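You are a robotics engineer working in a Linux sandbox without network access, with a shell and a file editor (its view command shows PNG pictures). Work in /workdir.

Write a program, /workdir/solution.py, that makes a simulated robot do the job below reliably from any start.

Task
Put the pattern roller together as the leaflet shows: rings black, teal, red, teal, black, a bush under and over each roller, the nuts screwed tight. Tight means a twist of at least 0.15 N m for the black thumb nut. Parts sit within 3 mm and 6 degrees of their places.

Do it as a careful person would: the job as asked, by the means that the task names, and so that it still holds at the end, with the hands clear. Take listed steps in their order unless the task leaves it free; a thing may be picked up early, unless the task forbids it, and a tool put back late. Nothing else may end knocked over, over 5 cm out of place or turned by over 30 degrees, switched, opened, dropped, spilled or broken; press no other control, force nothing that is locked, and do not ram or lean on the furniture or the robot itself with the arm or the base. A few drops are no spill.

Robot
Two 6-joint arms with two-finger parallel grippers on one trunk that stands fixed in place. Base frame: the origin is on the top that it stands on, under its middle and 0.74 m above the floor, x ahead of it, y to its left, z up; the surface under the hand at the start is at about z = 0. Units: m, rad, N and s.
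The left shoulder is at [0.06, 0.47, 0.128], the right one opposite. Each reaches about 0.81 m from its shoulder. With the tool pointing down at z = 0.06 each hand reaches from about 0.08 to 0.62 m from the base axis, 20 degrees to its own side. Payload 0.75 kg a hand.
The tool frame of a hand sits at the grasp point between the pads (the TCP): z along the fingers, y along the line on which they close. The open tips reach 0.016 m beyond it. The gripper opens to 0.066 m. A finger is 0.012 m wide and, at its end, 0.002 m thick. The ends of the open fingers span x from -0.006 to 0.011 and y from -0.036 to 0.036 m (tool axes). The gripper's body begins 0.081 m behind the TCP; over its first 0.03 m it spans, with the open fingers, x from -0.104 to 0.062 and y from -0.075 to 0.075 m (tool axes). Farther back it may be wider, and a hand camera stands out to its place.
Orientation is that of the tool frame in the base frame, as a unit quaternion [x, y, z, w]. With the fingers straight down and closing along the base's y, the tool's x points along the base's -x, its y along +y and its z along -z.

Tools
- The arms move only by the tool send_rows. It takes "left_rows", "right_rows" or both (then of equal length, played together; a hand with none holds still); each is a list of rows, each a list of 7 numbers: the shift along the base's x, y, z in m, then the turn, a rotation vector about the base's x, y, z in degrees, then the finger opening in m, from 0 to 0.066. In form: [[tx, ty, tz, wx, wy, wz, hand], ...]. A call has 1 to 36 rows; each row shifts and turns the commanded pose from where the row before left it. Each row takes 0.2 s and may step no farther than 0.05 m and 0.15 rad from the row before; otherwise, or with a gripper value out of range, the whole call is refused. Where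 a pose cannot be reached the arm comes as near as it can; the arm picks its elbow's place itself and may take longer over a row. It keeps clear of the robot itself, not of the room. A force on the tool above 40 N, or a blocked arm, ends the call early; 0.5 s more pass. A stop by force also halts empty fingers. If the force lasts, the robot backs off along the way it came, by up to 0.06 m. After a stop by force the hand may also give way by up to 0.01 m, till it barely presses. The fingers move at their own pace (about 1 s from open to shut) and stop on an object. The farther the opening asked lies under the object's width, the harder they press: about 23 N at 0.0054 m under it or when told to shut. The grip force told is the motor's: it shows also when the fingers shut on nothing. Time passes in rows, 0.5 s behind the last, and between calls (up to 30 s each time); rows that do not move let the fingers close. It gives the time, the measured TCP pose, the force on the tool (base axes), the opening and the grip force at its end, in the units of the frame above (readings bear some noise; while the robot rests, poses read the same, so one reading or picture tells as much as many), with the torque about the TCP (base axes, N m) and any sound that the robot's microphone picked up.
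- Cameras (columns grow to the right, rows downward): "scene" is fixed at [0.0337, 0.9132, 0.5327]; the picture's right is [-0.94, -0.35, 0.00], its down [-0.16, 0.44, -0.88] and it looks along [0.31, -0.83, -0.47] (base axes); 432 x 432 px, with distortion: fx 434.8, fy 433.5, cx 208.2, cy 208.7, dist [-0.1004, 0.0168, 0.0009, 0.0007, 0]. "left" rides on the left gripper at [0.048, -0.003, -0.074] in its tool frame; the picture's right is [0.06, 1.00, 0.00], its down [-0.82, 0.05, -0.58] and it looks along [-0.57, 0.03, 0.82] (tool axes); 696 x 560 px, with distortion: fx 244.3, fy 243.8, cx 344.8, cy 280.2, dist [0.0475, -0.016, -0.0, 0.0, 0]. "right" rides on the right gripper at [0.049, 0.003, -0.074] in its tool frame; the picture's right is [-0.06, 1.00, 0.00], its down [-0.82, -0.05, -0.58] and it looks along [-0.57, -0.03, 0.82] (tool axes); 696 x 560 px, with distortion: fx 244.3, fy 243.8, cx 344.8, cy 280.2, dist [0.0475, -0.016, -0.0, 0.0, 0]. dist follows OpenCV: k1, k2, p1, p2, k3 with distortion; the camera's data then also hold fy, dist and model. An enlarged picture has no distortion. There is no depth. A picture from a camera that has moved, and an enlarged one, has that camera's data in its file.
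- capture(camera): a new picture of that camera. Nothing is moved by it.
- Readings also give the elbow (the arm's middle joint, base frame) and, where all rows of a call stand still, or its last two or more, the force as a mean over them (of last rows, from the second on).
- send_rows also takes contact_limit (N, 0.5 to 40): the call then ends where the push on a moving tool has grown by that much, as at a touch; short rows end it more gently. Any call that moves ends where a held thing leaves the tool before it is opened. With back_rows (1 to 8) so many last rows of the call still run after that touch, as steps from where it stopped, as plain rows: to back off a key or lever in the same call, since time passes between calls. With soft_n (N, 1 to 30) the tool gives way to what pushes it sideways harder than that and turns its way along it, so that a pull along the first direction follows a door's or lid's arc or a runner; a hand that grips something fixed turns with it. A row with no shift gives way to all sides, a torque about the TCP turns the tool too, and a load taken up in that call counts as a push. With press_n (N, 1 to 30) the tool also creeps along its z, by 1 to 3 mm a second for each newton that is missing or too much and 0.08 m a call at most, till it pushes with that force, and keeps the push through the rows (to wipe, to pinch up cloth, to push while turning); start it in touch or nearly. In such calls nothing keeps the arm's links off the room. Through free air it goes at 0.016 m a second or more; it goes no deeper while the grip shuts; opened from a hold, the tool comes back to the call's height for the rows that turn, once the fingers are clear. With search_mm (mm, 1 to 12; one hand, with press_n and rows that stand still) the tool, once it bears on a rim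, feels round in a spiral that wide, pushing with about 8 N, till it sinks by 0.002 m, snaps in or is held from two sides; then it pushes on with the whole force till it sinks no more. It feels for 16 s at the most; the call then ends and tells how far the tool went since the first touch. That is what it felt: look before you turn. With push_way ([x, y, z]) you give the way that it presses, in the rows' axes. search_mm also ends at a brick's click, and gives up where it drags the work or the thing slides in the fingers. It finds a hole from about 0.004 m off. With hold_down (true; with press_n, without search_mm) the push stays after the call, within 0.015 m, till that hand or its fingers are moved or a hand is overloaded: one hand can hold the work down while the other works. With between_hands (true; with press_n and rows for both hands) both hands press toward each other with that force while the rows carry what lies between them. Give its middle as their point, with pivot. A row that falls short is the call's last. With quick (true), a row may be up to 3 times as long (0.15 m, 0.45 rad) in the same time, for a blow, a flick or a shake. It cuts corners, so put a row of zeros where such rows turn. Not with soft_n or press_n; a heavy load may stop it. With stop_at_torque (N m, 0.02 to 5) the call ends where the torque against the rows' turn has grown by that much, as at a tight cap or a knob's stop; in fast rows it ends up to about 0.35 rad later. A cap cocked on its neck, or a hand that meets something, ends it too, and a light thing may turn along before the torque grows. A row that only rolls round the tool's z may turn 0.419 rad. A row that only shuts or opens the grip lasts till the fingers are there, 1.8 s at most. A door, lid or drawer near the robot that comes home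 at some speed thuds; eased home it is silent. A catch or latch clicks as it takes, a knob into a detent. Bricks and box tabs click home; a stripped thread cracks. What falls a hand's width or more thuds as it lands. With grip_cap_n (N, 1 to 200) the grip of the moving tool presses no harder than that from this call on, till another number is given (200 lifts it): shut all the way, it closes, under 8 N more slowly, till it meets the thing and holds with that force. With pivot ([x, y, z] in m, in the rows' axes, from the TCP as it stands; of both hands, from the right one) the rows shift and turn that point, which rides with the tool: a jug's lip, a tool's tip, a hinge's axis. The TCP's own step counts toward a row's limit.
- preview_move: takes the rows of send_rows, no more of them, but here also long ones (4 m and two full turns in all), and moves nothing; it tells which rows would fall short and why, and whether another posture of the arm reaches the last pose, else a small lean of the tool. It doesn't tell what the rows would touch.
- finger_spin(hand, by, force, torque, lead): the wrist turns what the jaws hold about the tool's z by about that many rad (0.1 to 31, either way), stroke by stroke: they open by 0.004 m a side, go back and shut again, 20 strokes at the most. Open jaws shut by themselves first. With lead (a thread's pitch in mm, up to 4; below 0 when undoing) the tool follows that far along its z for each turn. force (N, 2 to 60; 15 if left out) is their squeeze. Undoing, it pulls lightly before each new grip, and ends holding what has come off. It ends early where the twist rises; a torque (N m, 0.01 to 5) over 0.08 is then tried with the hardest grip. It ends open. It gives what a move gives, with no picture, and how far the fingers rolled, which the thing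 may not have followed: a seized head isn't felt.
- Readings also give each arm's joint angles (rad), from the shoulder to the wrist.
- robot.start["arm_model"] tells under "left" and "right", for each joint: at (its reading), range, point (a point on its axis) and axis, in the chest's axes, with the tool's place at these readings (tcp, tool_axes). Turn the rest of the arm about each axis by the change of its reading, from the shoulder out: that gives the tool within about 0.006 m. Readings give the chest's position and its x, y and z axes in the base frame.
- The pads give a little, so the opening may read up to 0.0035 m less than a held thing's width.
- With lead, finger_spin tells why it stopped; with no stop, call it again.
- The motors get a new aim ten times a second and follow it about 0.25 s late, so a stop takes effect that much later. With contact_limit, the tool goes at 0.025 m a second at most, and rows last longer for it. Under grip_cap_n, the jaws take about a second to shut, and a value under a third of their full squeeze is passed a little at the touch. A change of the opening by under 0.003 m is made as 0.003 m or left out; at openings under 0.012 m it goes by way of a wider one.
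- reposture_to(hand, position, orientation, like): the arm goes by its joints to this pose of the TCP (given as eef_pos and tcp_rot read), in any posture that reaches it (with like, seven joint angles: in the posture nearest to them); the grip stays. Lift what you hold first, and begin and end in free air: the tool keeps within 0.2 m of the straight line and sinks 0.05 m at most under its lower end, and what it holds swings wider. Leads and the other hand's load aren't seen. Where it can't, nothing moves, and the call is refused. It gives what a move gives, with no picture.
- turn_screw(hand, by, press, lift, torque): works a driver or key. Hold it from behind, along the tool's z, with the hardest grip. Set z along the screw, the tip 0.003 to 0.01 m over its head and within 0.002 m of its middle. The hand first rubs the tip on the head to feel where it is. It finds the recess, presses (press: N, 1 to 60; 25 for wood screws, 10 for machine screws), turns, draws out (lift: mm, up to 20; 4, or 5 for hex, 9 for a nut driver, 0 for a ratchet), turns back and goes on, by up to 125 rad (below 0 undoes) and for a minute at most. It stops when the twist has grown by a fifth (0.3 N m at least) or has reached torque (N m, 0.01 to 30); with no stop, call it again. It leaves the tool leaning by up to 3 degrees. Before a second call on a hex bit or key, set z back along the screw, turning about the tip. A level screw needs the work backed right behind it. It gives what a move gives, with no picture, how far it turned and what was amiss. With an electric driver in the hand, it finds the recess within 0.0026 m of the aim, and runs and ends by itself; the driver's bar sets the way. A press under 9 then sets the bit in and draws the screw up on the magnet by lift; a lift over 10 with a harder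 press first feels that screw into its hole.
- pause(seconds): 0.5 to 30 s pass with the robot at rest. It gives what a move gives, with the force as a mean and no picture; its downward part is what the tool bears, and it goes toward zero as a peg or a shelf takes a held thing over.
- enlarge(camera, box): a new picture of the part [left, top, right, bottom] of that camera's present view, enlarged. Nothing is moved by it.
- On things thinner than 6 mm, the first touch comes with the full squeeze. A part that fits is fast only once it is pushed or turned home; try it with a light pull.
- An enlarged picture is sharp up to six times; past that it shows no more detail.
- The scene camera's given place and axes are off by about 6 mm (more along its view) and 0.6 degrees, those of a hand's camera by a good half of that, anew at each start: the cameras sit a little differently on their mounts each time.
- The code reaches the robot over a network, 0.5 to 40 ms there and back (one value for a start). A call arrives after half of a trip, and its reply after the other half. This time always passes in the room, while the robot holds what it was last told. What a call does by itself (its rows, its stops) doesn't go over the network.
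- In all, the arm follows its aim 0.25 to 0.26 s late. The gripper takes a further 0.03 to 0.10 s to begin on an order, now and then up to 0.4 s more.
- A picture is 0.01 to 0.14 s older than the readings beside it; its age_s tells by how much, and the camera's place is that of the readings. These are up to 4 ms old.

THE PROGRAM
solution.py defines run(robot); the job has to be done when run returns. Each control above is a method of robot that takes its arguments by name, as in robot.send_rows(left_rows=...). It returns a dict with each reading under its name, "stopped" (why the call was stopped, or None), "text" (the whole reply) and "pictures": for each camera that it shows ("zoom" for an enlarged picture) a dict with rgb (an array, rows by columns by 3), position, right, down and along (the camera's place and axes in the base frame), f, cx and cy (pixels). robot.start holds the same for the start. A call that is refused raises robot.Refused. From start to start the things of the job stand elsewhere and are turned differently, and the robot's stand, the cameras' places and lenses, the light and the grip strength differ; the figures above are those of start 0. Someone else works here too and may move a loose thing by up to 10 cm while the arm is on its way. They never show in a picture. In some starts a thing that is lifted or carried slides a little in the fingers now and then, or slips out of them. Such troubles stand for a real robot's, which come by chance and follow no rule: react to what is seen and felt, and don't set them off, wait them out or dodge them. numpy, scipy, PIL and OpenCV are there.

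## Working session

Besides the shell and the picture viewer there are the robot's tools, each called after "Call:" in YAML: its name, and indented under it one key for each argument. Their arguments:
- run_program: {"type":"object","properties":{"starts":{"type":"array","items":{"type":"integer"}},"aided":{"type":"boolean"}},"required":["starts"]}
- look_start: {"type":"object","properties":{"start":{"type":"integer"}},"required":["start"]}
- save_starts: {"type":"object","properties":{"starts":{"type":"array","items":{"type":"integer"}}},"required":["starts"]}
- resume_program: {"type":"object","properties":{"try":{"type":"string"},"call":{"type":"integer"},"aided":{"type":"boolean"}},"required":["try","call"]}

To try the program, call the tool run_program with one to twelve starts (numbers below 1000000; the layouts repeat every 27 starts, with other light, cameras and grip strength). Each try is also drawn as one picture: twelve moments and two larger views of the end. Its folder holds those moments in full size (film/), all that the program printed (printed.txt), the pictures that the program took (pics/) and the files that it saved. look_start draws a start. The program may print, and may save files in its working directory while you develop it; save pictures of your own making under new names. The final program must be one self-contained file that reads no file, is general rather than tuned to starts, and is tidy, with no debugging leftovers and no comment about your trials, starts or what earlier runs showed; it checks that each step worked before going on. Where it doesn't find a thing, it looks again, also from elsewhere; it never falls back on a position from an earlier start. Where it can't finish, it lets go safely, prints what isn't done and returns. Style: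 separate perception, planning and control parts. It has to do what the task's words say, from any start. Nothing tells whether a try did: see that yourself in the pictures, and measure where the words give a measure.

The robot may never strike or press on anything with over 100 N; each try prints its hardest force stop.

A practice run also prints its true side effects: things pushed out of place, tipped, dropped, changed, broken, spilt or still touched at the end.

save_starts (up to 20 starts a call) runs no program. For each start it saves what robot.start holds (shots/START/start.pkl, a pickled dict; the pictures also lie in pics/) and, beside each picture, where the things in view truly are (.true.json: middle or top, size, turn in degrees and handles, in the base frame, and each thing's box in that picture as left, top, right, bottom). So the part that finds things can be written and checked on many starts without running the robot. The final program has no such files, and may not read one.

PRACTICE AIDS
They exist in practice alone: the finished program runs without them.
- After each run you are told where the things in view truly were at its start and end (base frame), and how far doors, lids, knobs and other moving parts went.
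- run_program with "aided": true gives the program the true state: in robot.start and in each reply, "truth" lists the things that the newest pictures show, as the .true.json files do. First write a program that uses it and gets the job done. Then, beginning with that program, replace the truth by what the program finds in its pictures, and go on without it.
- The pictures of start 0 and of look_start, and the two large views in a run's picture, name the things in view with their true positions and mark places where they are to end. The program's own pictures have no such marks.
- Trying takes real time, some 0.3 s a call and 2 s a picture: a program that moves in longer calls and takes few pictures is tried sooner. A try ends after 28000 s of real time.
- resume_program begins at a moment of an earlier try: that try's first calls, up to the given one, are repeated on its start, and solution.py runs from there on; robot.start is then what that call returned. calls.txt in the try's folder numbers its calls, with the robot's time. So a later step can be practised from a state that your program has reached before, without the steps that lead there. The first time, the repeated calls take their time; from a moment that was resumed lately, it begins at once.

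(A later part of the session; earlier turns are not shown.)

Call:
run_program:
  starts: [27,28,29,30,31,32,33,34,36,37]

```text
start 27: the program ran to its end; ended at 551 s after 234 calls; force stops 0; side effects: none; picture: runs/039_start27/film.png
truly, at the start (base frame, m): white bush middle [0.393, -0.004, 0.019], turned 148.0 degrees; white bush middle [0.355, 0.406, 0.019], turned -112.0 degrees; white bush middle [0.501, 0.457, 0.005], turned -108.0 degrees; white bush middle [0.42, 0.379, 0.019], turned 115.0 degrees; foam feed roller middle [0.414, -0.148, 0.062], turned -103.0 degrees; black stripe ring middle [0.487, 0.304, 0.021], turned -96.0 degrees; teal dot ring middle [0.267, 0.365, 0.023], turned -97.0 degrees; red leaf ring middle [0.162, 0.222, 0.026], turned -87.0 degrees; teal dot ring middle [0.219, 0.292, 0.023], turned 94.0 degrees; black stripe ring middle [0.393, 0.232, 0.021], turned 59.0 degrees; roller handle middle [0.265, -0.277, 0.07], turned -90.0 degrees; blue side plate middle [0.455, 0.04, 0.029], turned -90.0 degrees; black thumb nut middle [0.489, -0.26, 0.024], turned -22.0 degrees; black thumb nut middle [0.3, -0.157, 0.024], turned 112.0 degrees; black thumb nut middle [0.412, -0.254, 0.024], turned 128.0 degrees; cork block middle [0.35, -0.49, 0.014], turned 0.0 degrees
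truly, at the end (base frame, m): white bush middle [0.326, -0.349, 0.019], turned 134.0 degrees; white bush middle [0.355, 0.406, 0.019], turned -112.0 degrees; white bush middle [0.501, 0.457, 0.005], turned -108.0 degrees; white bush middle [0.42, 0.379, 0.019], turned 115.0 degrees; foam feed roller middle [0.364, -0.183, 0.062], turned -104.0 degrees; black stripe ring middle [0.487, 0.304, 0.021], turned -96.0 degrees; teal dot ring middle [0.267, 0.365, 0.023], turned -97.0 degrees; red leaf ring middle [0.428, -0.35, 0.032], turned 65.0 degrees; teal dot ring middle [0.219, 0.292, 0.023], turned 94.0 degrees; black stripe ring middle [0.33, 0.277, 0.021], turned 61.0 degrees; roller handle middle [0.265, -0.277, 0.07], turned -90.0 degrees; blue side plate middle [0.33, 0.04, 0.159], turned -90.0 degrees; black thumb nut middle [0.489, -0.26, 0.024], turned -22.0 degrees; black thumb nut middle [0.3, -0.157, 0.024], turned 112.0 degrees; black thumb nut middle [0.412, -0.254, 0.024], turned 128.0 degrees; cork block middle [0.35, -0.49, 0.014], turned 0.0 degrees

start 28: the program ran to its end; ended at 465 s after 204 calls; force stops 0; side effects: none; picture: runs/039_start28/film.png
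truly, at the start (base frame, m): white bush middle [0.479, 0.224, 0.019], turned -75.0 degrees; white bush middle [0.522, 0.311, 0.012], turned 112.0 degrees; white bush middle [0.483, 0.438, 0.019], turned -59.0 degrees; white bush middle [0.33, 0.424, 0.019], turned -29.0 degrees; foam feed roller middle [0.342, -0.091, 0.062], turned 70.0 degrees; black stripe ring middle [0.205, 0.436, 0.021], turned 54.0 degrees; teal dot ring middle [0.177, 0.145, 0.02], turned 35.0 degrees; red leaf ring middle [0.281, 0.172, 0.032], turned 142.0 degrees; teal dot ring middle [0.357, 0.27, 0.023], turned -95.0 degrees; black stripe ring middle [0.371, 0.193, 0.021], turned -178.0 degrees; roller handle middle [0.198, -0.188, 0.043], turned -47.0 degrees; blue side plate middle [0.455, 0.04, 0.029], turned -90.0 degrees; black thumb nut middle [0.53, -0.36, 0.01], turned 15.0 degrees; black thumb nut middle [0.404, -0.303, 0.024], turned -82.0 degrees; black thumb nut middle [0.354, -0.377, 0.024], turned -154.0 degrees; roller cage middle [0.33, 0.04, 0.094], turned -90.0 degrees
truly, at the end (base frame, m): white bush middle [0.479, 0.224, 0.019], turned -75.0 degrees; white bush middle [0.33, 0.424, 0.019], turned -29.0 degrees; foam feed roller middle [0.287, -0.117, 0.062], turned 68.0 degrees; black stripe ring middle [0.205, 0.436, 0.021], turned 54.0 degrees; teal dot ring middle [0.231, -0.348, 0.023], turned 168.0 degrees; red leaf ring middle [0.429, 0.397, 0.032], turned -177.0 degrees; teal dot ring middle [0.357, 0.27, 0.023], turned -95.0 degrees; black stripe ring middle [0.228, 0.338, 0.021], turned 173.0 degrees; roller handle middle [0.198, -0.188, 0.043], turned -47.0 degrees; blue side plate middle [0.331, 0.039, 0.159], turned -90.0 degrees; black thumb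 nut middle [0.404, -0.303, 0.024], turned -82.0 degrees; black thumb nut middle [0.354, -0.377, 0.024], turned -154.0 degrees; cork block middle [0.35, -0.49, 0.014], turned 0.0 degrees; putty tub middle [0.345, -0.575, 0.019], turned -90.0 degrees; chalk box middle [0.35, -0.658, 0.011], turned 0.0 degrees; green t-shirt middle [0.106, -0.715, 0.042], its own corners (two of the hem, then the upper outer ends) [[-0.017, -0.717, 0.004], [0.121, -0.695, 0.001], [0.014, -0.841, 0.002], [0.033, -0.653, 0.001]], the middle of its top edge [0.235, -0.745, 0.004], 13% lying open

start 29: the program ran to its end; ended at 678 s after 172 calls; force stops 0; side effects: none; picture: runs/039_start29/film.png
truly, at the start (base frame, m): white bush middle [0.448, -0.064, 0.019], turned -67.0 degrees; white bush middle [0.436, 0.283, 0.019], turned 14.0 degrees; white bush middle [0.488, 0.43, 0.019], turned -170.0 degrees; white bush middle [0.438, 0.326, 0.019], turned -4.0 degrees; foam feed roller middle [0.469, -0.128, 0.062], turned -15.0 degrees; black stripe ring middle [0.283, 0.448, 0.018], turned -113.0 degrees; teal dot ring middle [0.227, 0.186, 0.023], turned 163.0 degrees; red leaf ring middle [0.341, 0.338, 0.032], turned -113.0 degrees; teal dot ring middle [0.176, 0.328, 0.019], turned -152.0 degrees; black stripe ring middle [0.38, 0.177, 0.021], turned 161.0 degrees; roller handle middle [0.265, -0.277, 0.07], turned -90.0 degrees; blue side plate middle [0.455, 0.04, 0.029], turned -90.0 degrees; black thumb nut middle [0.452, -0.396, 0.024], turned 47.0 degrees; black thumb nut middle [0.318, -0.176, 0.024], turned 2.0 degrees; black thumb nut middle [0.209, -0.29, 0.024], turned -119.0 degrees; roller cage middle [0.33, 0.04, 0.094], turned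 -90.0 degrees
truly, at the end (base frame, m): white bush middle [0.427, -0.289, 0.019], turned -157.0 degrees; white bush middle [0.436, 0.283, 0.019], turned 14.0 degrees; white bush middle [0.488, 0.43, 0.019], turned -170.0 degrees; white bush middle [0.438, 0.326, 0.019], turned -4.0 degrees; foam feed roller middle [0.428, 0.401, 0.062], turned 151.0 degrees; black stripe ring middle [0.283, 0.448, 0.018], turned -113.0 degrees; teal dot ring middle [0.329, -0.348, 0.023], turned -103.0 degrees; red leaf ring middle [0.341, 0.338, 0.032], turned -113.0 degrees; teal dot ring middle [0.176, 0.328, 0.019], turned -152.0 degrees; black stripe ring middle [0.38, 0.177, 0.021], turned 161.0 degrees; roller handle middle [0.265, -0.277, 0.07], turned -90.0 degrees; blue side plate middle [0.387, 0.064, 0.017], turned -89.0 degrees; black thumb nut middle [0.452, -0.396, 0.024], turned 47.0 degrees; black thumb nut middle [0.318, -0.176, 0.024], turned 2.0 degrees; black thumb nut middle [0.209, -0.29, 0.024], turned -119.0 degrees; cork block middle [0.35, -0.49, 0.014], turned 0.0 degrees

start 30: the program ran to its end; ended at 656 s after 194 calls; force stops 0; side effects: none; picture: runs/039_start30/film.png
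truly, at the start (base frame, m): white bush middle [0.414, 0.088, 0.019], turned 17.0 degrees; white bush middle [0.468, 0.405, 0.019], turned -41.0 degrees; white bush middle [0.424, 0.284, 0.019], turned -135.0 degrees; white bush middle [0.527, 0.353, 0.005], turned -19.0 degrees; foam feed roller middle [0.393, -0.066, 0.062], turned 1.0 degrees; black stripe ring middle [0.209, 0.418, 0.021], turned 79.0 degrees; teal dot ring middle [0.206, 0.159, 0.023], turned 123.0 degrees; red leaf ring middle [0.167, 0.258, 0.027], turned -10.0 degrees; teal dot ring middle [0.273, 0.266, 0.023], turned 21.0 degrees; black stripe ring middle [0.344, 0.17, 0.021], turned -132.0 degrees; roller handle middle [0.265, -0.277, 0.07], turned -90.0 degrees; blue side plate middle [0.455, 0.04, 0.029], turned -90.0 degrees; black thumb nut middle [0.475, -0.319, 0.024], turned -79.0 degrees; black thumb nut middle [0.196, -0.255, 0.024], turned -68.0 degrees; black thumb nut middle [0.129, -0.147, 0.012], turned -140.0 degrees; roller cage middle [0.33, 0.04, 0.094], turned -90.0 degrees
truly, at the end (base frame, m): white bush middle [0.438, 0.104, 0.019], turned 22.0 degrees; white bush middle [0.468, 0.405, 0.019], turned -41.0 degrees; white bush middle [0.424, 0.284, 0.019], turned -135.0 degrees; white bush middle [0.527, 0.353, 0.005], turned -19.0 degrees; foam feed roller middle [0.33, 0.399, 0.062], turned -29.0 degrees; black stripe ring middle [0.209, 0.418, 0.021], turned 79.0 degrees; teal dot ring middle [0.329, -0.351, 0.023], turned -143.0 degrees; red leaf ring middle [0.167, 0.258, 0.027], turned -10.0 degrees; teal dot ring middle [0.245, 0.198, 0.023], turned 20.0 degrees; black stripe ring middle [0.23, 0.34, 0.021], turned -131.0 degrees; roller handle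 middle [0.265, -0.277, 0.07], turned -90.0 degrees; blue side plate middle [0.409, 0.025, 0.024], turned -108.0 degrees; black thumb nut middle [0.475, -0.319, 0.024], turned -79.0 degrees; black thumb nut middle [0.196, -0.255, 0.024], turned -68.0 degrees; black thumb nut middle [0.129, -0.147, 0.012], turned -140.0 degrees; cork block middle [0.35, -0.49, 0.014], turned 0.0 degrees

start 31: the program ran to its end; ended at 315 s after 152 calls; force stops 0; side effects: none; picture: runs/039_start31/film.png
truly, at the start (base frame, m): white bush middle [0.341, 0.181, 0.019], turned 84.0 degrees; white bush middle [0.358, 0.405, 0.019], turned 2.0 degrees; white bush middle [0.451, 0.327, 0.019], turned -147.0 degrees; white bush middle [0.418, 0.266, 0.019], turned 9.0 degrees; foam feed roller middle [0.367, -0.137, 0.062], turned -26.0 degrees; black stripe ring middle [0.212, 0.411, 0.021], turned 76.0 degrees; teal dot ring middle [0.195, 0.161, 0.023], turned 13.0 degrees; red leaf ring middle [0.317, 0.296, 0.032], turned -161.0 degrees; teal dot ring middle [0.197, 0.291, 0.023], turned 104.0 degrees; black stripe ring middle [0.444, 0.196, 0.021], turned -23.0 degrees; roller handle middle [0.265, -0.277, 0.07], turned -90.0 degrees; blue side plate middle [0.455, 0.04, 0.029], turned -90.0 degrees; black thumb nut middle [0.557, -0.378, 0.01], turned -10.0 degrees; black thumb nut middle [0.394, -0.426, 0.01], turned -91.0 degrees; black thumb nut middle [0.329, -0.208, 0.024], turned -35.0 degrees; roller cage middle [0.33, 0.04, 0.094], turned -90.0 degrees
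truly, at the end (base frame, m): white bush middle [0.341, 0.181, 0.019], turned 84.0 degrees; white bush middle [0.358, 0.405, 0.019], turned 2.0 degrees; white bush middle [0.451, 0.327, 0.019], turned -147.0 degrees; white bush middle [0.418, 0.266, 0.019], turned 9.0 degrees; foam feed roller middle [0.43, 0.401, 0.062], turned -101.0 degrees; black stripe ring middle [0.212, 0.411, 0.021], turned 76.0 degrees; teal dot ring middle [0.255, 0.133, 0.023], turned 8.0 degrees; red leaf ring middle [0.317, 0.296, 0.032], turned -161.0 degrees; teal dot ring middle [0.197, 0.291, 0.023], turned 104.0 degrees; black stripe ring middle [0.444, 0.196, 0.021], turned -23.0 degrees; roller handle middle [0.265, -0.277, 0.07], turned -90.0 degrees; blue side plate middle [0.33, 0.04, 0.159], turned -90.0 degrees; black thumb nut middle [0.557, -0.378, 0.01], turned -10.0 degrees; black thumb nut middle [0.394, -0.426, 0.01], turned -91.0 degrees; black thumb nut middle [0.329, -0.208, 0.024], turned -35.0 degrees; cork block middle [0.35, -0.49, 0.014], turned 0.0 degrees

start 32: the program ran to its end; ended at 522 s after 231 calls; force stops 0; side effects: none; picture: runs/039_start32/film.png
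truly, at the start (base frame, m): white bush middle [0.428, 0.197, 0.019], turned 28.0 degrees; white bush middle [0.421, 0.314, 0.019], turned -34.0 degrees; white bush middle [0.33, 0.37, 0.019], turned 174.0 degrees; white bush middle [0.415, 0.436, 0.019], turned -55.0 degrees; foam feed roller middle [0.355, -0.179, 0.062], turned 92.0 degrees; black stripe ring middle [0.335, 0.444, 0.019], turned -122.0 degrees; teal dot ring middle [0.207, 0.057, 0.023], turned 142.0 degrees; red leaf ring middle [0.191, 0.356, 0.032], turned -103.0 degrees; teal dot ring middle [0.209, 0.176, 0.023], turned 116.0 degrees; black stripe ring middle [0.338, 0.19, 0.021], turned -62.0 degrees; roller handle middle [0.265, -0.277, 0.07], turned -90.0 degrees; blue side plate middle [0.455, 0.04, 0.029], turned -90.0 degrees; black thumb nut middle [0.498, -0.379, 0.024], turned 9.0 degrees; black thumb nut middle [0.202, -0.154, 0.024], turned 157.0 degrees; black thumb nut middle [0.224, -0.264, 0.024], turned -170.0 degrees; roller cage middle [0.33, 0.04, 0.094], turned -90.0 degrees
truly, at the end (base frame, m): white bush middle [0.231, 0.279, 0.019], turned 13.0 degrees; white bush middle [0.421, 0.314, 0.019], turned -34.0 degrees; white bush middle [0.33, 0.37, 0.019], turned 174.0 degrees; white bush middle [0.415, 0.436, 0.019], turned -55.0 degrees; foam feed roller middle [0.355, -0.179, 0.062], turned 92.0 degrees; black stripe ring middle [0.335, 0.444, 0.019], turned -122.0 degrees; teal dot ring middle [0.331, -0.349, 0.023], turned -142.0 degrees; red leaf ring middle [0.191, 0.356, 0.032], turned -103.0 degrees; teal dot ring middle [0.43, -0.348, 0.023], turned -78.0 degrees; black stripe ring middle [0.33, 0.28, 0.021], turned -64.0 degrees; roller handle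 middle [0.265, -0.277, 0.07], turned -90.0 degrees; blue side plate middle [0.331, 0.039, 0.159], turned -90.0 degrees; black thumb nut middle [0.498, -0.379, 0.024], turned 9.0 degrees; black thumb nut middle [0.202, -0.154, 0.024], turned 157.0 degrees; black thumb nut middle [0.224, -0.264, 0.024], turned -170.0 degrees; cork block middle [0.35, -0.49, 0.014], turned 0.0 degrees

start 33: the program ran to its end; ended at 692 s after 191 calls; force stops 0; side effects: none; picture: runs/039_start33/film.png
truly, at the start (base frame, m): white bush middle [0.388, 0.054, 0.019], turned -74.0 degrees; white bush middle [0.334, 0.419, 0.019], turned -131.0 degrees; white bush middle [0.39, 0.421, 0.019], turned 165.0 degrees; white bush middle [0.502, 0.374, 0.019], turned -133.0 degrees; foam feed roller middle [0.487, -0.161, 0.062], turned 106.0 degrees; black stripe ring middle [0.265, 0.435, 0.021], turned 170.0 degrees; teal dot ring middle [0.255, 0.301, 0.023], turned -131.0 degrees; red leaf ring middle [0.365, 0.34, 0.032], turned -90.0 degrees; teal dot ring middle [0.171, 0.116, 0.018], turned -66.0 degrees; black stripe ring middle [0.479, 0.236, 0.021], turned -106.0 degrees; roller handle middle [0.265, -0.277, 0.07], turned -90.0 degrees; blue side plate middle [0.455, 0.04, 0.029], turned -90.0 degrees; black thumb nut middle [0.571, -0.376, 0.012], turned -139.0 degrees; black thumb nut middle [0.42, -0.313, 0.024], turned 69.0 degrees; black thumb nut middle [0.169, -0.206, 0.01], turned -29.0 degrees; cork block middle [0.35, -0.49, 0.014], turned 0.0 degrees
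truly, at the end (base frame, m): white bush middle [0.377, 0.078, 0.019], turned -45.0 degrees; white bush middle [0.334, 0.419, 0.019], turned -131.0 degrees; white bush middle [0.39, 0.421, 0.019], turned 165.0 degrees; white bush middle [0.502, 0.374, 0.019], turned -133.0 degrees; foam feed roller middle [0.487, -0.161, 0.062], turned 106.0 degrees; black stripe ring middle [0.265, 0.435, 0.021], turned 170.0 degrees; teal dot ring middle [0.255, 0.301, 0.023], turned -131.0 degrees; red leaf ring middle [0.365, 0.34, 0.032], turned -90.0 degrees; teal dot ring middle [0.33, -0.35, 0.023], turned -48.0 degrees; black stripe ring middle [0.479, 0.236, 0.021], turned -106.0 degrees; roller handle middle [0.265, -0.277, 0.07], turned -90.0 degrees; blue side plate middle [0.415, 0.086, 0.024], turned -91.0 degrees; black thumb nut middle [0.571, -0.376, 0.012], turned -139.0 degrees; black thumb nut middle [0.42, -0.313, 0.024], turned 69.0 degrees; black thumb nut middle [0.169, -0.206, 0.01], turned -29.0 degrees; cork block middle [0.35, -0.49, 0.014], turned 0.0 degrees

start 34: the program ran to its end; ended at 645 s after 161 calls; force stops 0; side effects: none; picture: runs/039_start34/film.png
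truly, at the start (base frame, m): white bush middle [0.402, 0.099, 0.019], turned -90.0 degrees; white bush middle [0.196, 0.403, 0.019], turned -164.0 degrees; white bush middle [0.389, 0.366, 0.019], turned -52.0 degrees; white bush middle [0.453, 0.452, 0.011], turned -179.0 degrees; foam feed roller middle [0.386, -0.162, 0.062], turned -72.0 degrees; black stripe ring middle [0.33, 0.429, 0.021], turned 168.0 degrees; teal dot ring middle [0.224, 0.059, 0.023], turned -16.0 degrees; red leaf ring middle [0.32, 0.334, 0.032], turned 50.0 degrees; teal dot ring middle [0.178, 0.176, 0.02], turned -17.0 degrees; black stripe ring middle [0.379, 0.162, 0.021], turned -85.0 degrees; roller handle middle [0.265, -0.277, 0.07], turned -90.0 degrees; blue side plate middle [0.455, 0.04, 0.029], turned -90.0 degrees; black thumb nut middle [0.556, -0.278, 0.01], turned 89.0 degrees; black thumb nut middle [0.288, -0.153, 0.024], turned -109.0 degrees; black thumb nut middle [0.418, -0.359, 0.024], turned 11.0 degrees; roller cage middle [0.33, 0.04, 0.094], turned -90.0 degrees
truly, at the end (base frame, m): white bush middle [0.388, 0.11, 0.019], turned -109.0 degrees; white bush middle [0.196, 0.403, 0.019], turned -164.0 degrees; white bush middle [0.389, 0.366, 0.019], turned -52.0 degrees; white bush middle [0.453, 0.452, 0.011], turned -179.0 degrees; foam feed roller middle [0.386, -0.162, 0.062], turned -72.0 degrees; black stripe ring middle [0.33, 0.429, 0.021], turned 168.0 degrees; teal dot ring middle [0.228, 0.339, 0.023], turned 15.0 degrees; red leaf ring middle [0.32, 0.334, 0.032], turned 50.0 degrees; teal dot ring middle [0.331, -0.35, 0.023], turned 16.0 degrees; black stripe ring middle [0.429, 0.28, 0.021], turned -59.0 degrees; roller handle middle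 [0.265, -0.277, 0.07], turned -90.0 degrees; blue side plate middle [0.405, 0.03, 0.017], turned -90.0 degrees; black thumb nut middle [0.556, -0.278, 0.01], turned 89.0 degrees; black thumb nut middle [0.288, -0.153, 0.024], turned -109.0 degrees; black thumb nut middle [0.418, -0.359, 0.024], turned 11.0 degrees; cork block middle [0.35, -0.49, 0.014], turned 0.0 degrees

start 36: the program ran to its end; ended at 374 s after 183 calls; force stops 0; side effects: none; picture: runs/039_start36/film.png
truly, at the start (base frame, m): white bush middle [0.414, 0.128, 0.019], turned -107.0 degrees; white bush middle [0.282, 0.436, 0.019], turned -151.0 degrees; white bush middle [0.303, 0.374, 0.019], turned -131.0 degrees; white bush middle [0.394, 0.475, 0.005], turned -49.0 degrees; foam feed roller middle [0.321, -0.141, 0.062], turned 9.0 degrees; black stripe ring middle [0.529, 0.419, 0.016], turned 12.0 degrees; teal dot ring middle [0.165, 0.235, 0.017], turned 156.0 degrees; red leaf ring middle [0.198, 0.356, 0.032], turned -140.0 degrees; teal dot ring middle [0.18, 0.037, 0.021], turned 180.0 degrees; black stripe ring middle [0.365, 0.24, 0.021], turned -90.0 degrees; roller handle middle [0.213, -0.211, 0.027], turned 37.0 degrees; blue side plate middle [0.455, 0.04, 0.029], turned -90.0 degrees; black thumb nut middle [0.454, -0.326, 0.024], turned -87.0 degrees; black thumb nut middle [0.24, -0.085, 0.024], turned -98.0 degrees; black thumb nut middle [0.309, -0.287, 0.024], turned -147.0 degrees; roller cage middle [0.33, 0.04, 0.094], turned -90.0 degrees
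truly, at the end (base frame, m): white bush middle [0.229, 0.278, 0.019], turned -121.0 degrees; white bush middle [0.282, 0.436, 0.019], turned -151.0 degrees; white bush middle [0.303, 0.374, 0.019], turned -131.0 degrees; white bush middle [0.394, 0.475, 0.005], turned -49.0 degrees; foam feed roller middle [0.434, 0.398, 0.062], turned -152.0 degrees; black stripe ring middle [0.529, 0.419, 0.016], turned 12.0 degrees; teal dot ring middle [0.33, -0.349, 0.023], turned -68.0 degrees; red leaf ring middle [0.198, 0.356, 0.032], turned -140.0 degrees; teal dot ring middle [0.115, 0.0, 0.009], turned -173.0 degrees; black stripe ring middle [0.365, 0.24, 0.021], turned -90.0 degrees; roller handle middle [0.213, -0.211, 0.027], turned 37.0 degrees; blue side plate middle [0.33, 0.041, 0.159], turned -90.0 degrees; black thumb nut middle [0.454, -0.326, 0.024], turned -87.0 degrees; black thumb nut middle [0.24, -0.085, 0.024], turned -98.0 degrees; black thumb nut middle [0.309, -0.287, 0.024], turned -147.0 degrees; cork block middle [0.35, -0.49, 0.014], turned 0.0 degrees

start 37: the program ran to its end; ended at 576 s after 230 calls; force stops 0; side effects: none; picture: runs/039_start37/film.png
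truly, at the start (base frame, m): white bush middle [0.348, -0.076, 0.019], turned -27.0 degrees; white bush middle [0.505, 0.314, 0.019], turned -169.0 degrees; white bush middle [0.418, 0.28, 0.019], turned 17.0 degrees; white bush middle [0.259, 0.369, 0.019], turned 36.0 degrees; foam feed roller middle [0.347, -0.153, 0.062], turned -33.0 degrees; black stripe ring middle [0.272, 0.438, 0.021], turned 139.0 degrees; teal dot ring middle [0.255, 0.183, 0.023], turned 93.0 degrees; red leaf ring middle [0.294, 0.293, 0.032], turned 20.0 degrees; teal dot ring middle [0.176, 0.314, 0.019], turned 12.0 degrees; black stripe ring middle [0.396, 0.201, 0.021], turned -132.0 degrees; roller handle middle [0.211, 0.019, 0.043], turned 25.0 degrees; blue side plate middle [0.455, 0.04, 0.029], turned -90.0 degrees; black thumb nut middle [0.484, -0.249, 0.024], turned 41.0 degrees; black thumb nut middle [0.427, -0.393, 0.024], turned 78.0 degrees; black thumb nut middle [0.336, -0.228, 0.024], turned -33.0 degrees; roller cage middle [0.33, 0.04, 0.094], turned -90.0 degrees
truly, at the end (base frame, m): white bush middle [0.229, -0.35, 0.019], turned -42.0 degrees; white bush middle [0.505, 0.314, 0.019], turned -169.0 degrees; white bush middle [0.418, 0.28, 0.019], turned 17.0 degrees; white bush middle [0.259, 0.369, 0.019], turned 36.0 degrees; foam feed roller middle [0.429, 0.397, 0.062], turned 132.0 degrees; black stripe ring middle [0.272, 0.438, 0.021], turned 139.0 degrees; teal dot ring middle [0.33, -0.349, 0.023], turned -86.0 degrees; red leaf ring middle [0.294, 0.293, 0.032], turned 20.0 degrees; teal dot ring middle [0.175, 0.314, 0.019], turned 12.0 degrees; black stripe ring middle [0.396, 0.201, 0.021], turned -132.0 degrees; roller handle middle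 [0.211, 0.019, 0.043], turned 25.0 degrees; blue side plate middle [0.33, 0.04, 0.159], turned -90.0 degrees; black thumb nut middle [0.427, -0.393, 0.024], turned 78.0 degrees; black thumb nut middle [0.336, -0.228, 0.024], turned -33.0 degrees; cork block middle [0.35, -0.49, 0.014], turned 0.0 degrees; putty tub middle [0.345, -0.575, 0.019], turned -90.0 degrees
```

```bash
cd /workdir && for s in 27 28 29 30 31 32 33 34 36 37; do echo "--- $s"; sed -n '/== side plate/,$p' runs/039_start$s/out.txt | grep -v "settled\|^  File\|^    \|Traceback\|^$\| left \[\| cage \| above \| down \| seat \[" | uniq | cut -c1-140 | awk '{k=$0; sub(/^ *[0-9]+ p[0-9]+ /,"",k); k=substr(k,1,18); c[k]++; if(c[k]<=4) print}' ; done
```

```text
--- 27
 235 p38 == side plate middle rod
 235 p38 step 11 call 115 cpu 53
 241 p40 examine side plate [(0.9, 0)] [125.3  -0.8  29.2]
 241 p40 plan right 0.15 [-0.4  0.  -0.9] 0.053 0.022
 250 p41 before 0.81 330 [-0.2  1.   0.5] [-0.1  0.2 -0.2]
 254 p41 at part [ 0.4  0.2 -0.9]
 255 p41 grip 39.10 23.80
 256 p42 held 0.79 292 [-1.1 -0.1  0.3] [ 0.2 -0.4  0.1]
 260 p42 DROP side plate 0.19 [ 46.2   6.1 185.5] 0.000
side plate, middle rod: the right arm was held up: test drop
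 284 p47 examine side plate [(0.85, 1)] [70.7 10.2 17.9]
 284 p47 push right [ 0.2 90.   0. ] 0.46 [-0.2  0.4 -0.9]
 331 p47 behind [ 0.6 -1.8  2.2]
 335 p47 pushed [ 3.4 -2.7  2.6]
 348 p49 examine side plate [(0.88, 0)] [67.9 79.8 17. ]
 381 p49 behind [1.1 0.5 1.6]
 384 p49 pushed [-2.  -1.8  1.4]
 389 p51 examine side plate [(0.47, 0)] [ 66.8 120.9  17.1]
side plate, middle rod: the side plate isn't where it was
 410 p57 plan left 1.32 [ 0.  0. -1.] 0.048 0.022
 417 p58 before 0.88 286 [-0.3  0.5 -1.1] [-0.3 -2.7 -0.1]
 420 p58 at part [-1.  -0.7 -0.6]
 421 p58 grip 39.10 23.50
 422 p59 held 0.88 266 [-1.1  0.1  0.1] [2.  0.3 0.1]
 427 p59 DROP side plate 0.22 [ 62.3  61.4 260.9] 0.000
side plate, middle rod: the left arm was held up: test drop
 450 p64 push right [-0.7 30.   0. ] 1.01 [-0.2  0.4 -0.9]
 491 p64 behind [ 3.2 -2.7  2.7]
 494 p64 pushed [ 5.3 -1.   2.9]
 507 p66 plan left 1.39 [ 0.1  0.  -1. ] 0.053 0.037
 512 p67 before 0.90 273 [-0.   0.5  0. ] [-0.7 -0.2  0. ]
 515 p67 at part [-0.2 -0.8 -0.2]
 516 p67 grip 38.60 23.80
 518 p68 held 0.88 266 [-0.4  0.1 -0.1] [-0.1  0.1  0.5]
 523 p70 held 0.83 264 [ 0.  -0.   0.2] [-1.4  0.1 -0.2]
 546 p71 seated 0.87 229 [-0.7  1.6  0.9] [-1.1  0.5 -0.2]
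 551 p71 end cpu 172
--- 28
 235 p40 == side plate middle rod
 235 p40 step 11 call 111 cpu 54
 239 p42 examine side plate [(0.86, 1)] [125.    0.5  28.4]
 239 p42 plan left 0.050 [-0.3  0.  -1. ] 0.053 0.022
 247 p43 before 0.80 301 [ 0.2 -0.8  0.7] [0.1 0.6 0.1]
 252 p43 at part [-0.3  0.6  0.6]
 253 p43 grip 39.10 22.10
 254 p44 held 0.78 282 [-1.   0.1  0.2] [-0.3 -0.3  0.1]
 258 p44 DROP side plate 0.054 [ 95.2 -10.8 145.2] 0.000
side plate, middle rod: the left arm was held up: test drop
 279 p48 examine side plate [(0.82, 1)] [126.2  -2.   29. ]
 279 p48 plan left 0.020 [-0.3  0.  -1. ] 0.053 0.022
 283 p49 before 0.80 297 [-0.2  0.2 -0.1] [0.1 0.8 0.1]
 287 p49 at part [ 0.2 -0.7 -0.1]
 289 p49 grip 39.10 21.40
 290 p50 held 0.80 283 [-1.6  0.2  0.5] [ 0.1 -0.4 -0. ]
 294 p50 DROP side plate 0.13 [ 45.9  -1.1 218.5] 0.000
side plate, middle rod: the left arm was held up: test drop
 317 p54 examine side plate [(0.69, 5)] [73.  -6.9 16. ]
 317 p54 push right [-1. 90. -0.] 0.64 [-0.2  0.4 -0.9]
 365 p54 behind [2.4 0.6 2.7]
 369 p54 pushed [ 3.4 -1.3  3.3]
 381 p56 examine side plate [(0.88, 0)] [69.8 65.4 16.1]
 412 p56 behind [ 0.5 -1.7  1.4]
 416 p56 pushed [ 2.1 -1.3  1.2]
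 421 p58 plan left 1.27 [ 0.  0. -1.] 0.053 0.045
 427 p59 before 0.88 273 [-0.   0.1 -0.5] [-0.5  0.3  0. ]
 432 p59 at part [-0.7  0.9 -0.4]
 434 p59 grip 38.80 22.60
 435 p60 held 0.86 261 [-1.   0.   0.8] [-0.4 -0.3 -0.6]
 441 p62 held 0.68 262 [-0.  -0.1  0.4] [0.5 0.  0.1]
 460 p63 seated 0.81 234 [ 0.6  0.7 -0.2] [-0.9 -1.   0. ]
 465 p63 end cpu 133
--- 29
 260 p40 == side plate middle rod
 260 p40 step 11 call 117 cpu 52
 264 p42 examine side plate [(0.9, 1)] [125.3  -0.7  28.9]
 264 p42 plan right 0.15 [-0.4  0.  -0.9] 0.053 0.022
 273 p43 before 0.85 317 [-0.6  1.2  0.8] [ 0.   0.3 -0. ]
 276 p43 at part [-0.5 -1.1 -0.9]
 278 p43 grip 39.10 21.70
 279 p44 held 0.83 307 [-0.1 -0.1  0.1] [-0.1 -0.1  0.1]
 282 p44 DROP side plate 0.18 [ 34.3  27.2 190. ] 0.000
side plate, middle rod: the right arm was held up: test drop
 306 p48 examine side plate [(0.82, 1)] [55.6 23.3 17.1]
side plate, middle rod: the side plate can't be gripped where it lies
 339 p50 examine side plate [(0.82, 1)] [55.9 23.4 16.6]
side plate, middle rod: the side plate can't be gripped where it lies
 372 p52 examine side plate [(0.82, 1)] [56.1 23.5 16.3]
side plate, middle rod: the side plate can't be gripped where it lies
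lab.Trouble: one step kept failing (side plate, middle rod)
 678 p68 end cpu 569
--- 30
 253 p40 == side plate middle rod
 253 p40 step 11 call 117 cpu 51
 260 p42 examine side plate [(0.91, 0)] [124.8   0.2  29. ]
 260 p42 plan left 0.050 [-0.3  0.  -1. ] 0.053 0.022
 268 p43 before 0.87 300 [ 0.2 -0.3  0.1] [-0.  -0.1  0. ]
 272 p43 at part [ 0.5  0.8 -0.6]
 274 p43 grip 39.00 33.10
 275 p44 held 0.86 283 [-0.5  0.1 -0.3] [ 0.5 -0.1 -0. ]
 278 p44 DROP side plate 0.055 [100.   -3.1 133.5] 0.000
side plate, middle rod: the left arm was held up: test drop
 300 p48 examine side plate [(0.89, 0)] [128.6   1.3  29.3]
 300 p48 plan left 0.020 [-0.3  0.  -1. ] 0.053 0.022
 303 p49 before 0.88 298 [ 0.2  0.1 -0.3] [ 0.1 -0.1 -0. ]
 306 p49 at part [ 0.5 -0.3  1. ]
 307 p49 grip 39.00 33.10
 309 p50 held 0.86 283 [-0.8  0.1 -0.3] [ 0.3 -0.1  0.1]
 311 p52 held 0.74 283 [ 0.  -0.1  0.1] [ 0.3 -0.2  0. ]
 315 p52 DROP side plate 0.20 [ 18.3  -8.3 211.5] 0.000
side plate, middle rod: the left arm was held up: test drop
 342 p57 examine side plate [(0.91, 6)] [ 78.3 -15.7  24. ]
side plate, middle rod: the side plate can't be gripped where it lies
 371 p59 examine side plate [(0.91, 6)] [ 78.6 -15.6  24. ]
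side plate, middle rod: the side plate can't be gripped where it lies
lab.Trouble: one step kept failing (side plate, middle rod)
 656 p75 end cpu 390
--- 31
 180 p30 == side plate middle rod
 180 p30 step 11 call 77 cpu 49
 185 p32 examine side plate [(0.79, 1)] [125.4  -0.3  28.6]
 185 p32 plan left 0.020 [-0.3  0.  -1. ] 0.053 0.022
 189 p33 before 0.80 298 [ 0.2 -0.1  1. ] [ 0.2 -0.1 -0. ]
 192 p33 at part [-0.7 -0.4  0.5]
 194 p33 grip 39.00 32.60
 195 p34 held 0.78 284 [0.  0.3 0.6] [ 0.2 -0.  -0.3]
 199 p34 DROP side plate 0.084 [ 71.7 -23.4 155.1] 0.000
side plate, middle rod: the left arm was held up: test drop
 220 p38 examine side plate [(0.79, 1)] [107.7  -8.   29.7]
 220 p38 plan right 0.20 [-0.4  0.  -0.9] 0.053 0.022
 233 p39 before 0.87 320 [-0.6  0.8  1. ] [-0.8  1.   0. ]
 239 p39 at part [-0.8  0.2 -0.1]
 241 p39 grip 39.00 33.20
 242 p40 held 0.81 300 [-1.7  0.   0.3] [ 0.4 -0.3  0.2]
 246 p40 DROP side plate 0.046 [ 88.2 -19.1 133.7] 0.000
side plate, middle rod: the right arm was held up: test drop
 267 p44 examine side plate [(0.78, 1)] [107.2  -9.   29. ]
 267 p44 plan right 0.15 [-0.3  0.  -0.9] 0.053 0.022
 280 p45 before 0.87 313 [-0.9  1.1  1.9] [-0.7 -0.2 -0. ]
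 290 p45 at part [-0.9 -0.5 -3.1]
 292 p45 grip 39.00 32.80
 293 p46 held 0.85 294 [-2.5 -0.   0.7] [ 0.5 -0.4  0.1]
 295 p48 held 0.83 285 [2.  0.2 5.6] [ 0.2  0.  -0. ]
 310 p49 seated 0.81 259 [-1.1  0.5  1. ] [-0.3  0.3  0. ]
 315 p49 end cpu 65
--- 32
 266 p43 == side plate middle rod
 266 p43 step 11 call 130 cpu 50
 272 p45 examine side plate [(0.88, 0)] [124.8   0.2  28.4]
 272 p45 plan left 0.050 [-0.3  0.  -1. ] 0.053 0.022
 281 p46 before 0.82 297 [ 0.3 -0.4  0.3] [ 0.1 -0.   0. ]
 286 p46 at part [ 0.5 -0.3 -0.9]
 287 p46 grip 38.90 30.60
 289 p47 held 0.80 277 [-0.4  0.2 -0.1] [ 0.2 -0.3  0. ]
 293 p47 DROP side plate 0.19 [ 33.5   2.4 231.1] 0.000
side plate, middle rod: the left arm was held up: test drop
 323 p53 examine side plate [(0.78, 1)] [55.9  0.4 16.4]
 323 p53 push right [ 0.1 90.  -0. ] 0.93 [-0.3  0.6 -0.8]
 370 p53 behind [ 2.5 -2.5  2. ]
 374 p53 pushed [11.7 -6.2  2.7]
 386 p55 examine side plate [(0.8, 1)] [57.1 63.5 16.3]
 424 p55 behind [-0.6  0.9  1.3]
 427 p55 pushed [-0.9  1.3  3.3]
 432 p57 examine side plate [(0.82, 1)] [ 56.6 109.7  16. ]
 432 p57 plan left 1.28 [ 0.  0. -1.] 0.053 0.045
 440 p58 before 0.86 259 [ 0.  -0.2 -0.5] [-0.3 -0.  -0.1]
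 446 p58 at part [-0.4  0.  -0. ]
 447 p58 grip 38.70 30.70
 448 p59 held 0.84 270 [-0.9 -0.2  0.6] [-0.8  0.2 -2. ]
 452 p59 DROP side plate 0.11 [ 69.6 113.8 196.5] 0.000
side plate, middle rod: the left arm was held up: test drop
 477 p64 plan left 1.98 [ 0.4  0.  -0.9] 0.048 0.022
 490 p65 before 0.87 292 [-0.4 -0.  -2.3] [ 0.4  3.  -0. ]
 493 p65 at part [ 0.4  0.2 -0.8]
 495 p65 grip 38.70 30.80
 496 p66 held 0.87 276 [-1.2  0.3  1. ] [-1.5  0.  -0.6]
 499 p68 held 0.76 278 [-0.2  0.1  0.2] [0.4 0.3 0.1]
 517 p69 seated 0.83 257 [0.9 0.2 0.1] [-0.7  0.4 -0. ]
 522 p69 end cpu 141
--- 33
 165 p28 == side plate middle rod
 165 p28 step 11 call 70 cpu 47
 170 p30 examine side plate [(0.84, 1)] [125.4   0.5  28.6]
 170 p30 plan left 0.040 [-0.3  0.  -1. ] 0.053 0.022
 178 p31 before 0.80 300 [-0.8 -1.1  0.9] [ 0.1 -0.6  0.1]
 183 p31 at part [-0.7 -0.5 -3.4]
 184 p31 grip 39.00 29.20
 185 p32 held 0.78 281 [0.3 0.2 0.5] [-0.2 -0.2  0.1]
 189 p32 DROP side plate 0.16 [ 54.1  -1.2 196.7] 0.000
side plate, middle rod: the left arm was held up: test drop
 220 p38 examine side plate [(0.75, 17)] [77.1 -1.6 22.3]
 253 p38 behind [ 0.6 -1.7  6.4]
 257 p38 pushed [-1.1 -1.2  1.4]
 264 p40 examine side plate [(0.87, 14)] [80.7 73.7 20.9]
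 297 p40 behind [ 0.4 -2.   5.7]
 300 p40 pushed [-0.3  1.2  1.7]
 306 p42 examine side plate [(0.87, 1)] [ 85.4 121.9  16.5]
 306 p42 plan left 1.03 [ 0.  0. -1.] 0.053 0.022
 312 p43 before 0.87 290 [ 0.2  1.3 -0.8] [-0.5  0.1  0.1]
 317 p43 at part [ 0.1 -1.2 -0.4]
 319 p43 grip 39.00 29.10
side plate, middle rod: the left arm was held up: stopped in row 4 (left hand): the held thing left the tool; the commanded pose is now the 
 338 p47 plan left 1.31 [ 0.  0. -1.] 0.048 0.022
 343 p48 before 0.86 286 [ 0.1  1.1 -2.5] [-0.9 -3.1 -0.1]
 352 p48 at part [-1.7  0.1 -0.7]
 354 p48 grip 39.00 28.70
 355 p49 held 0.85 266 [0.1 0.1 0.9] [ 1.7 -0.   0. ]
 360 p49 DROP side plate 0.21 [  5.9  21.7 231. ] 0.000
side plate, middle rod: the left arm was held up: test drop
side plate, middle rod: the side plate can't be gripped where it lies
lab.Trouble: one step kept failing (side plate, middle rod)
 692 p71 end cpu 542
--- 34
 236 p38 == side plate middle rod
 236 p38 step 11 call 106 cpu 54
 243 p40 examine side plate [(0.91, 0)] [125.1   0.3  28.6]
 243 p40 plan left 0.050 [-0.3  0.  -1. ] 0.053 0.022
 252 p41 before 0.85 302 [ 0.3 -0.4  0.5] [ 0.2 -0.2  0.1]
 256 p41 at part [-0.8 -1.  -0.1]
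 257 p41 grip 39.10 26.90
 259 p42 held 0.84 281 [-0.8  0.2  0.7] [ 0.4 -0.1 -0. ]
 262 p42 DROP side plate 0.10 [ 63.3  -2.9 190. ] 0.000
side plate, middle rod: the left arm was held up: test drop
 285 p46 examine side plate [(0.71, 5)] [ 74.8 -10.3  17.2]
side plate, middle rod: the side plate can't be gripped where it lies
 317 p48 examine side plate [(0.71, 6)] [ 74.9 -10.4  17.3]
side plate, middle rod: the side plate can't be gripped where it lies
 349 p50 examine side plate [(0.72, 5)] [ 75.1 -10.5  17.2]
side plate, middle rod: the side plate can't be gripped where it lies
lab.Trouble: one step kept failing (side plate, middle rod)
 645 p66 end cpu 471
--- 36
 252 p37 == side plate middle rod
 252 p37 step 11 call 113 cpu 55
 259 p39 examine side plate [(0.9, 0)] [124.9   0.3  28.9]
 259 p39 plan left 0.050 [-0.3  0.  -1. ] 0.053 0.022
 267 p40 before 0.87 298 [ 0.2 -0.7  0.3] [ 0.1 -0.2  0.1]
 276 p40 at part [ 0.3  0.2 -0.1]
 278 p40 grip 39.00 33.10
 279 p41 held 0.87 282 [-0.6  0.1 -0.3] [ 0.5 -0.   0. ]
 283 p41 DROP side plate 0.033 [ 92.4  -7.9 146.3] 0.000
side plate, middle rod: the left arm was held up: test drop
 304 p45 examine side plate [(0.87, 0)] [122.2   3.   29.2]
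 304 p45 plan left 0.010 [-0.3  0.  -1. ] 0.053 0.022
 308 p46 before 0.87 299 [-0.2  0.  -0.2] [-0.   0.1  0.1]
 313 p46 at part [ 0.1  1.1 -1.3]
 314 p46 grip 39.00 32.80
 316 p47 held 0.87 280 [-0.7  0.1 -0.1] [ 0.2 -0.  -0.2]
 319 p47 DROP side plate 0.095 [ 81.7  -1.1 163.2] 0.000
side plate, middle rod: the left arm was held up: test drop
 342 p51 examine side plate [(0.88, 1)] [118.1   5.9  29.1]
 342 p51 plan left 0.020 [-0.3  0.  -1. ] 0.053 0.045
 346 p52 before 0.90 289 [-0.1  0.3 -0.3] [0.1 0.8 0.1]
 350 p52 at part [ 1.5 -1.1 -0.8]
 351 p52 grip 39.00 32.60
 352 p53 held 0.85 280 [-0.7  0.1  0.2] [ 0.4 -0.2 -0.1]
 357 p55 held 0.76 280 [ 0.  -0.1  0.1] [ 0.8 -0.1 -0.1]
 370 p56 seated 0.84 238 [ 0.5 -0.5 -0.2] [0.4 0.2 0.3]
 374 p56 end cpu 71
--- 37
 254 p37 == side plate middle rod
 254 p37 step 11 call 114 cpu 53
 265 p39 examine side plate [(0.92, 0)] [125.1   0.5  28.9]
 265 p39 plan left 0.050 [-0.3  0.  -1. ] 0.053 0.022
 273 p40 before 0.87 317 [-0.5 -0.4  0.1] [0.1 0.  0. ]
 276 p40 at part [ 2.  -0.2 -0.7]
 277 p40 grip 39.10 32.00
 278 p41 held 0.86 278 [ 0.7  0.1 -0.2] [ 0.2 -0.2 -0.2]
 282 p41 DROP side plate 0.13 [122.7   2.2 193.5] 0.000
side plate, middle rod: the left arm was held up: test drop
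 299 p45 examine side plate [(0.87, 1)] [128.2  -4.5  28.9]
 299 p45 plan left 0.040 [-0.3  0.  -1. ] 0.053 0.022
 306 p46 before 0.87 317 [ 0.1 -0.1 -0. ] [ 0.1 -0.6  0.1]
 309 p46 at part [ 1.4 -1.2  1.9]
 311 p46 grip 39.10 31.90
 312 p47 held 0.86 278 [ 1.   0.1 -0.4] [ 0.1 -0.3  0.1]
 316 p47 DROP side plate 0.15 [ 56.6 -38.5 204.1] 0.000
side plate, middle rod: the left arm was held up: test drop
 335 p51 examine side plate [(0.88, 0)] [ 73.7 -30.9  17. ]
 373 p51 behind [0.5 0.3 1.5]
 377 p51 pushed [-0.9 -0.2  1.7]
 390 p53 examine side plate [(0.88, 1)] [  79.7 -103.4   17.2]
 390 p53 push right [ -0.7 -60.    0. ] 0.71 [-0.1  0.2 -1. ]
 438 p53 behind [0.9 0.5 4. ]
 443 p53 pushed [-0.8  2.5  2.7]
 448 p55 push right [-0.1 30.   0. ] 0.020 [ 0.  0. -1.]
 480 p55 behind [2.2 1.  1.7]
 483 p55 pushed [ 6.9 -4.   2. ]
side plate, middle rod: the side plate isn't where it was
 493 p58 push right [ -4.2 -29.7   0. ] 0.19 [-0.1  0.2 -1. ]
 529 p58 behind [ 1.6 -0.2  1.9]
 532 p58 pushed [-1.2  4.4  1.7]
 538 p60 plan right 1.92 [ 0.4  0.  -0.9] 0.053 0.022
 546 p61 before 0.90 297 [ 0.1 -1.8 -0.5] [ 0.2  0.9 -0.1]
 551 p61 at part [ 0.5  1.4 -0.9]
 552 p61 grip 38.40 31.70
 554 p62 held 0.91 274 [ 2.7 -0.1  0.6] [-0.2  0.1 -0.3]
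 560 p64 held 0.82 270 [-0.1 -0.   0.2] [-0.1  0.2 -0. ]
 571 p65 seated 0.88 257 [ 0.6 -1.7  0.8] [0.2 0.2 0.1]
 576 p65 end cpu 192
```

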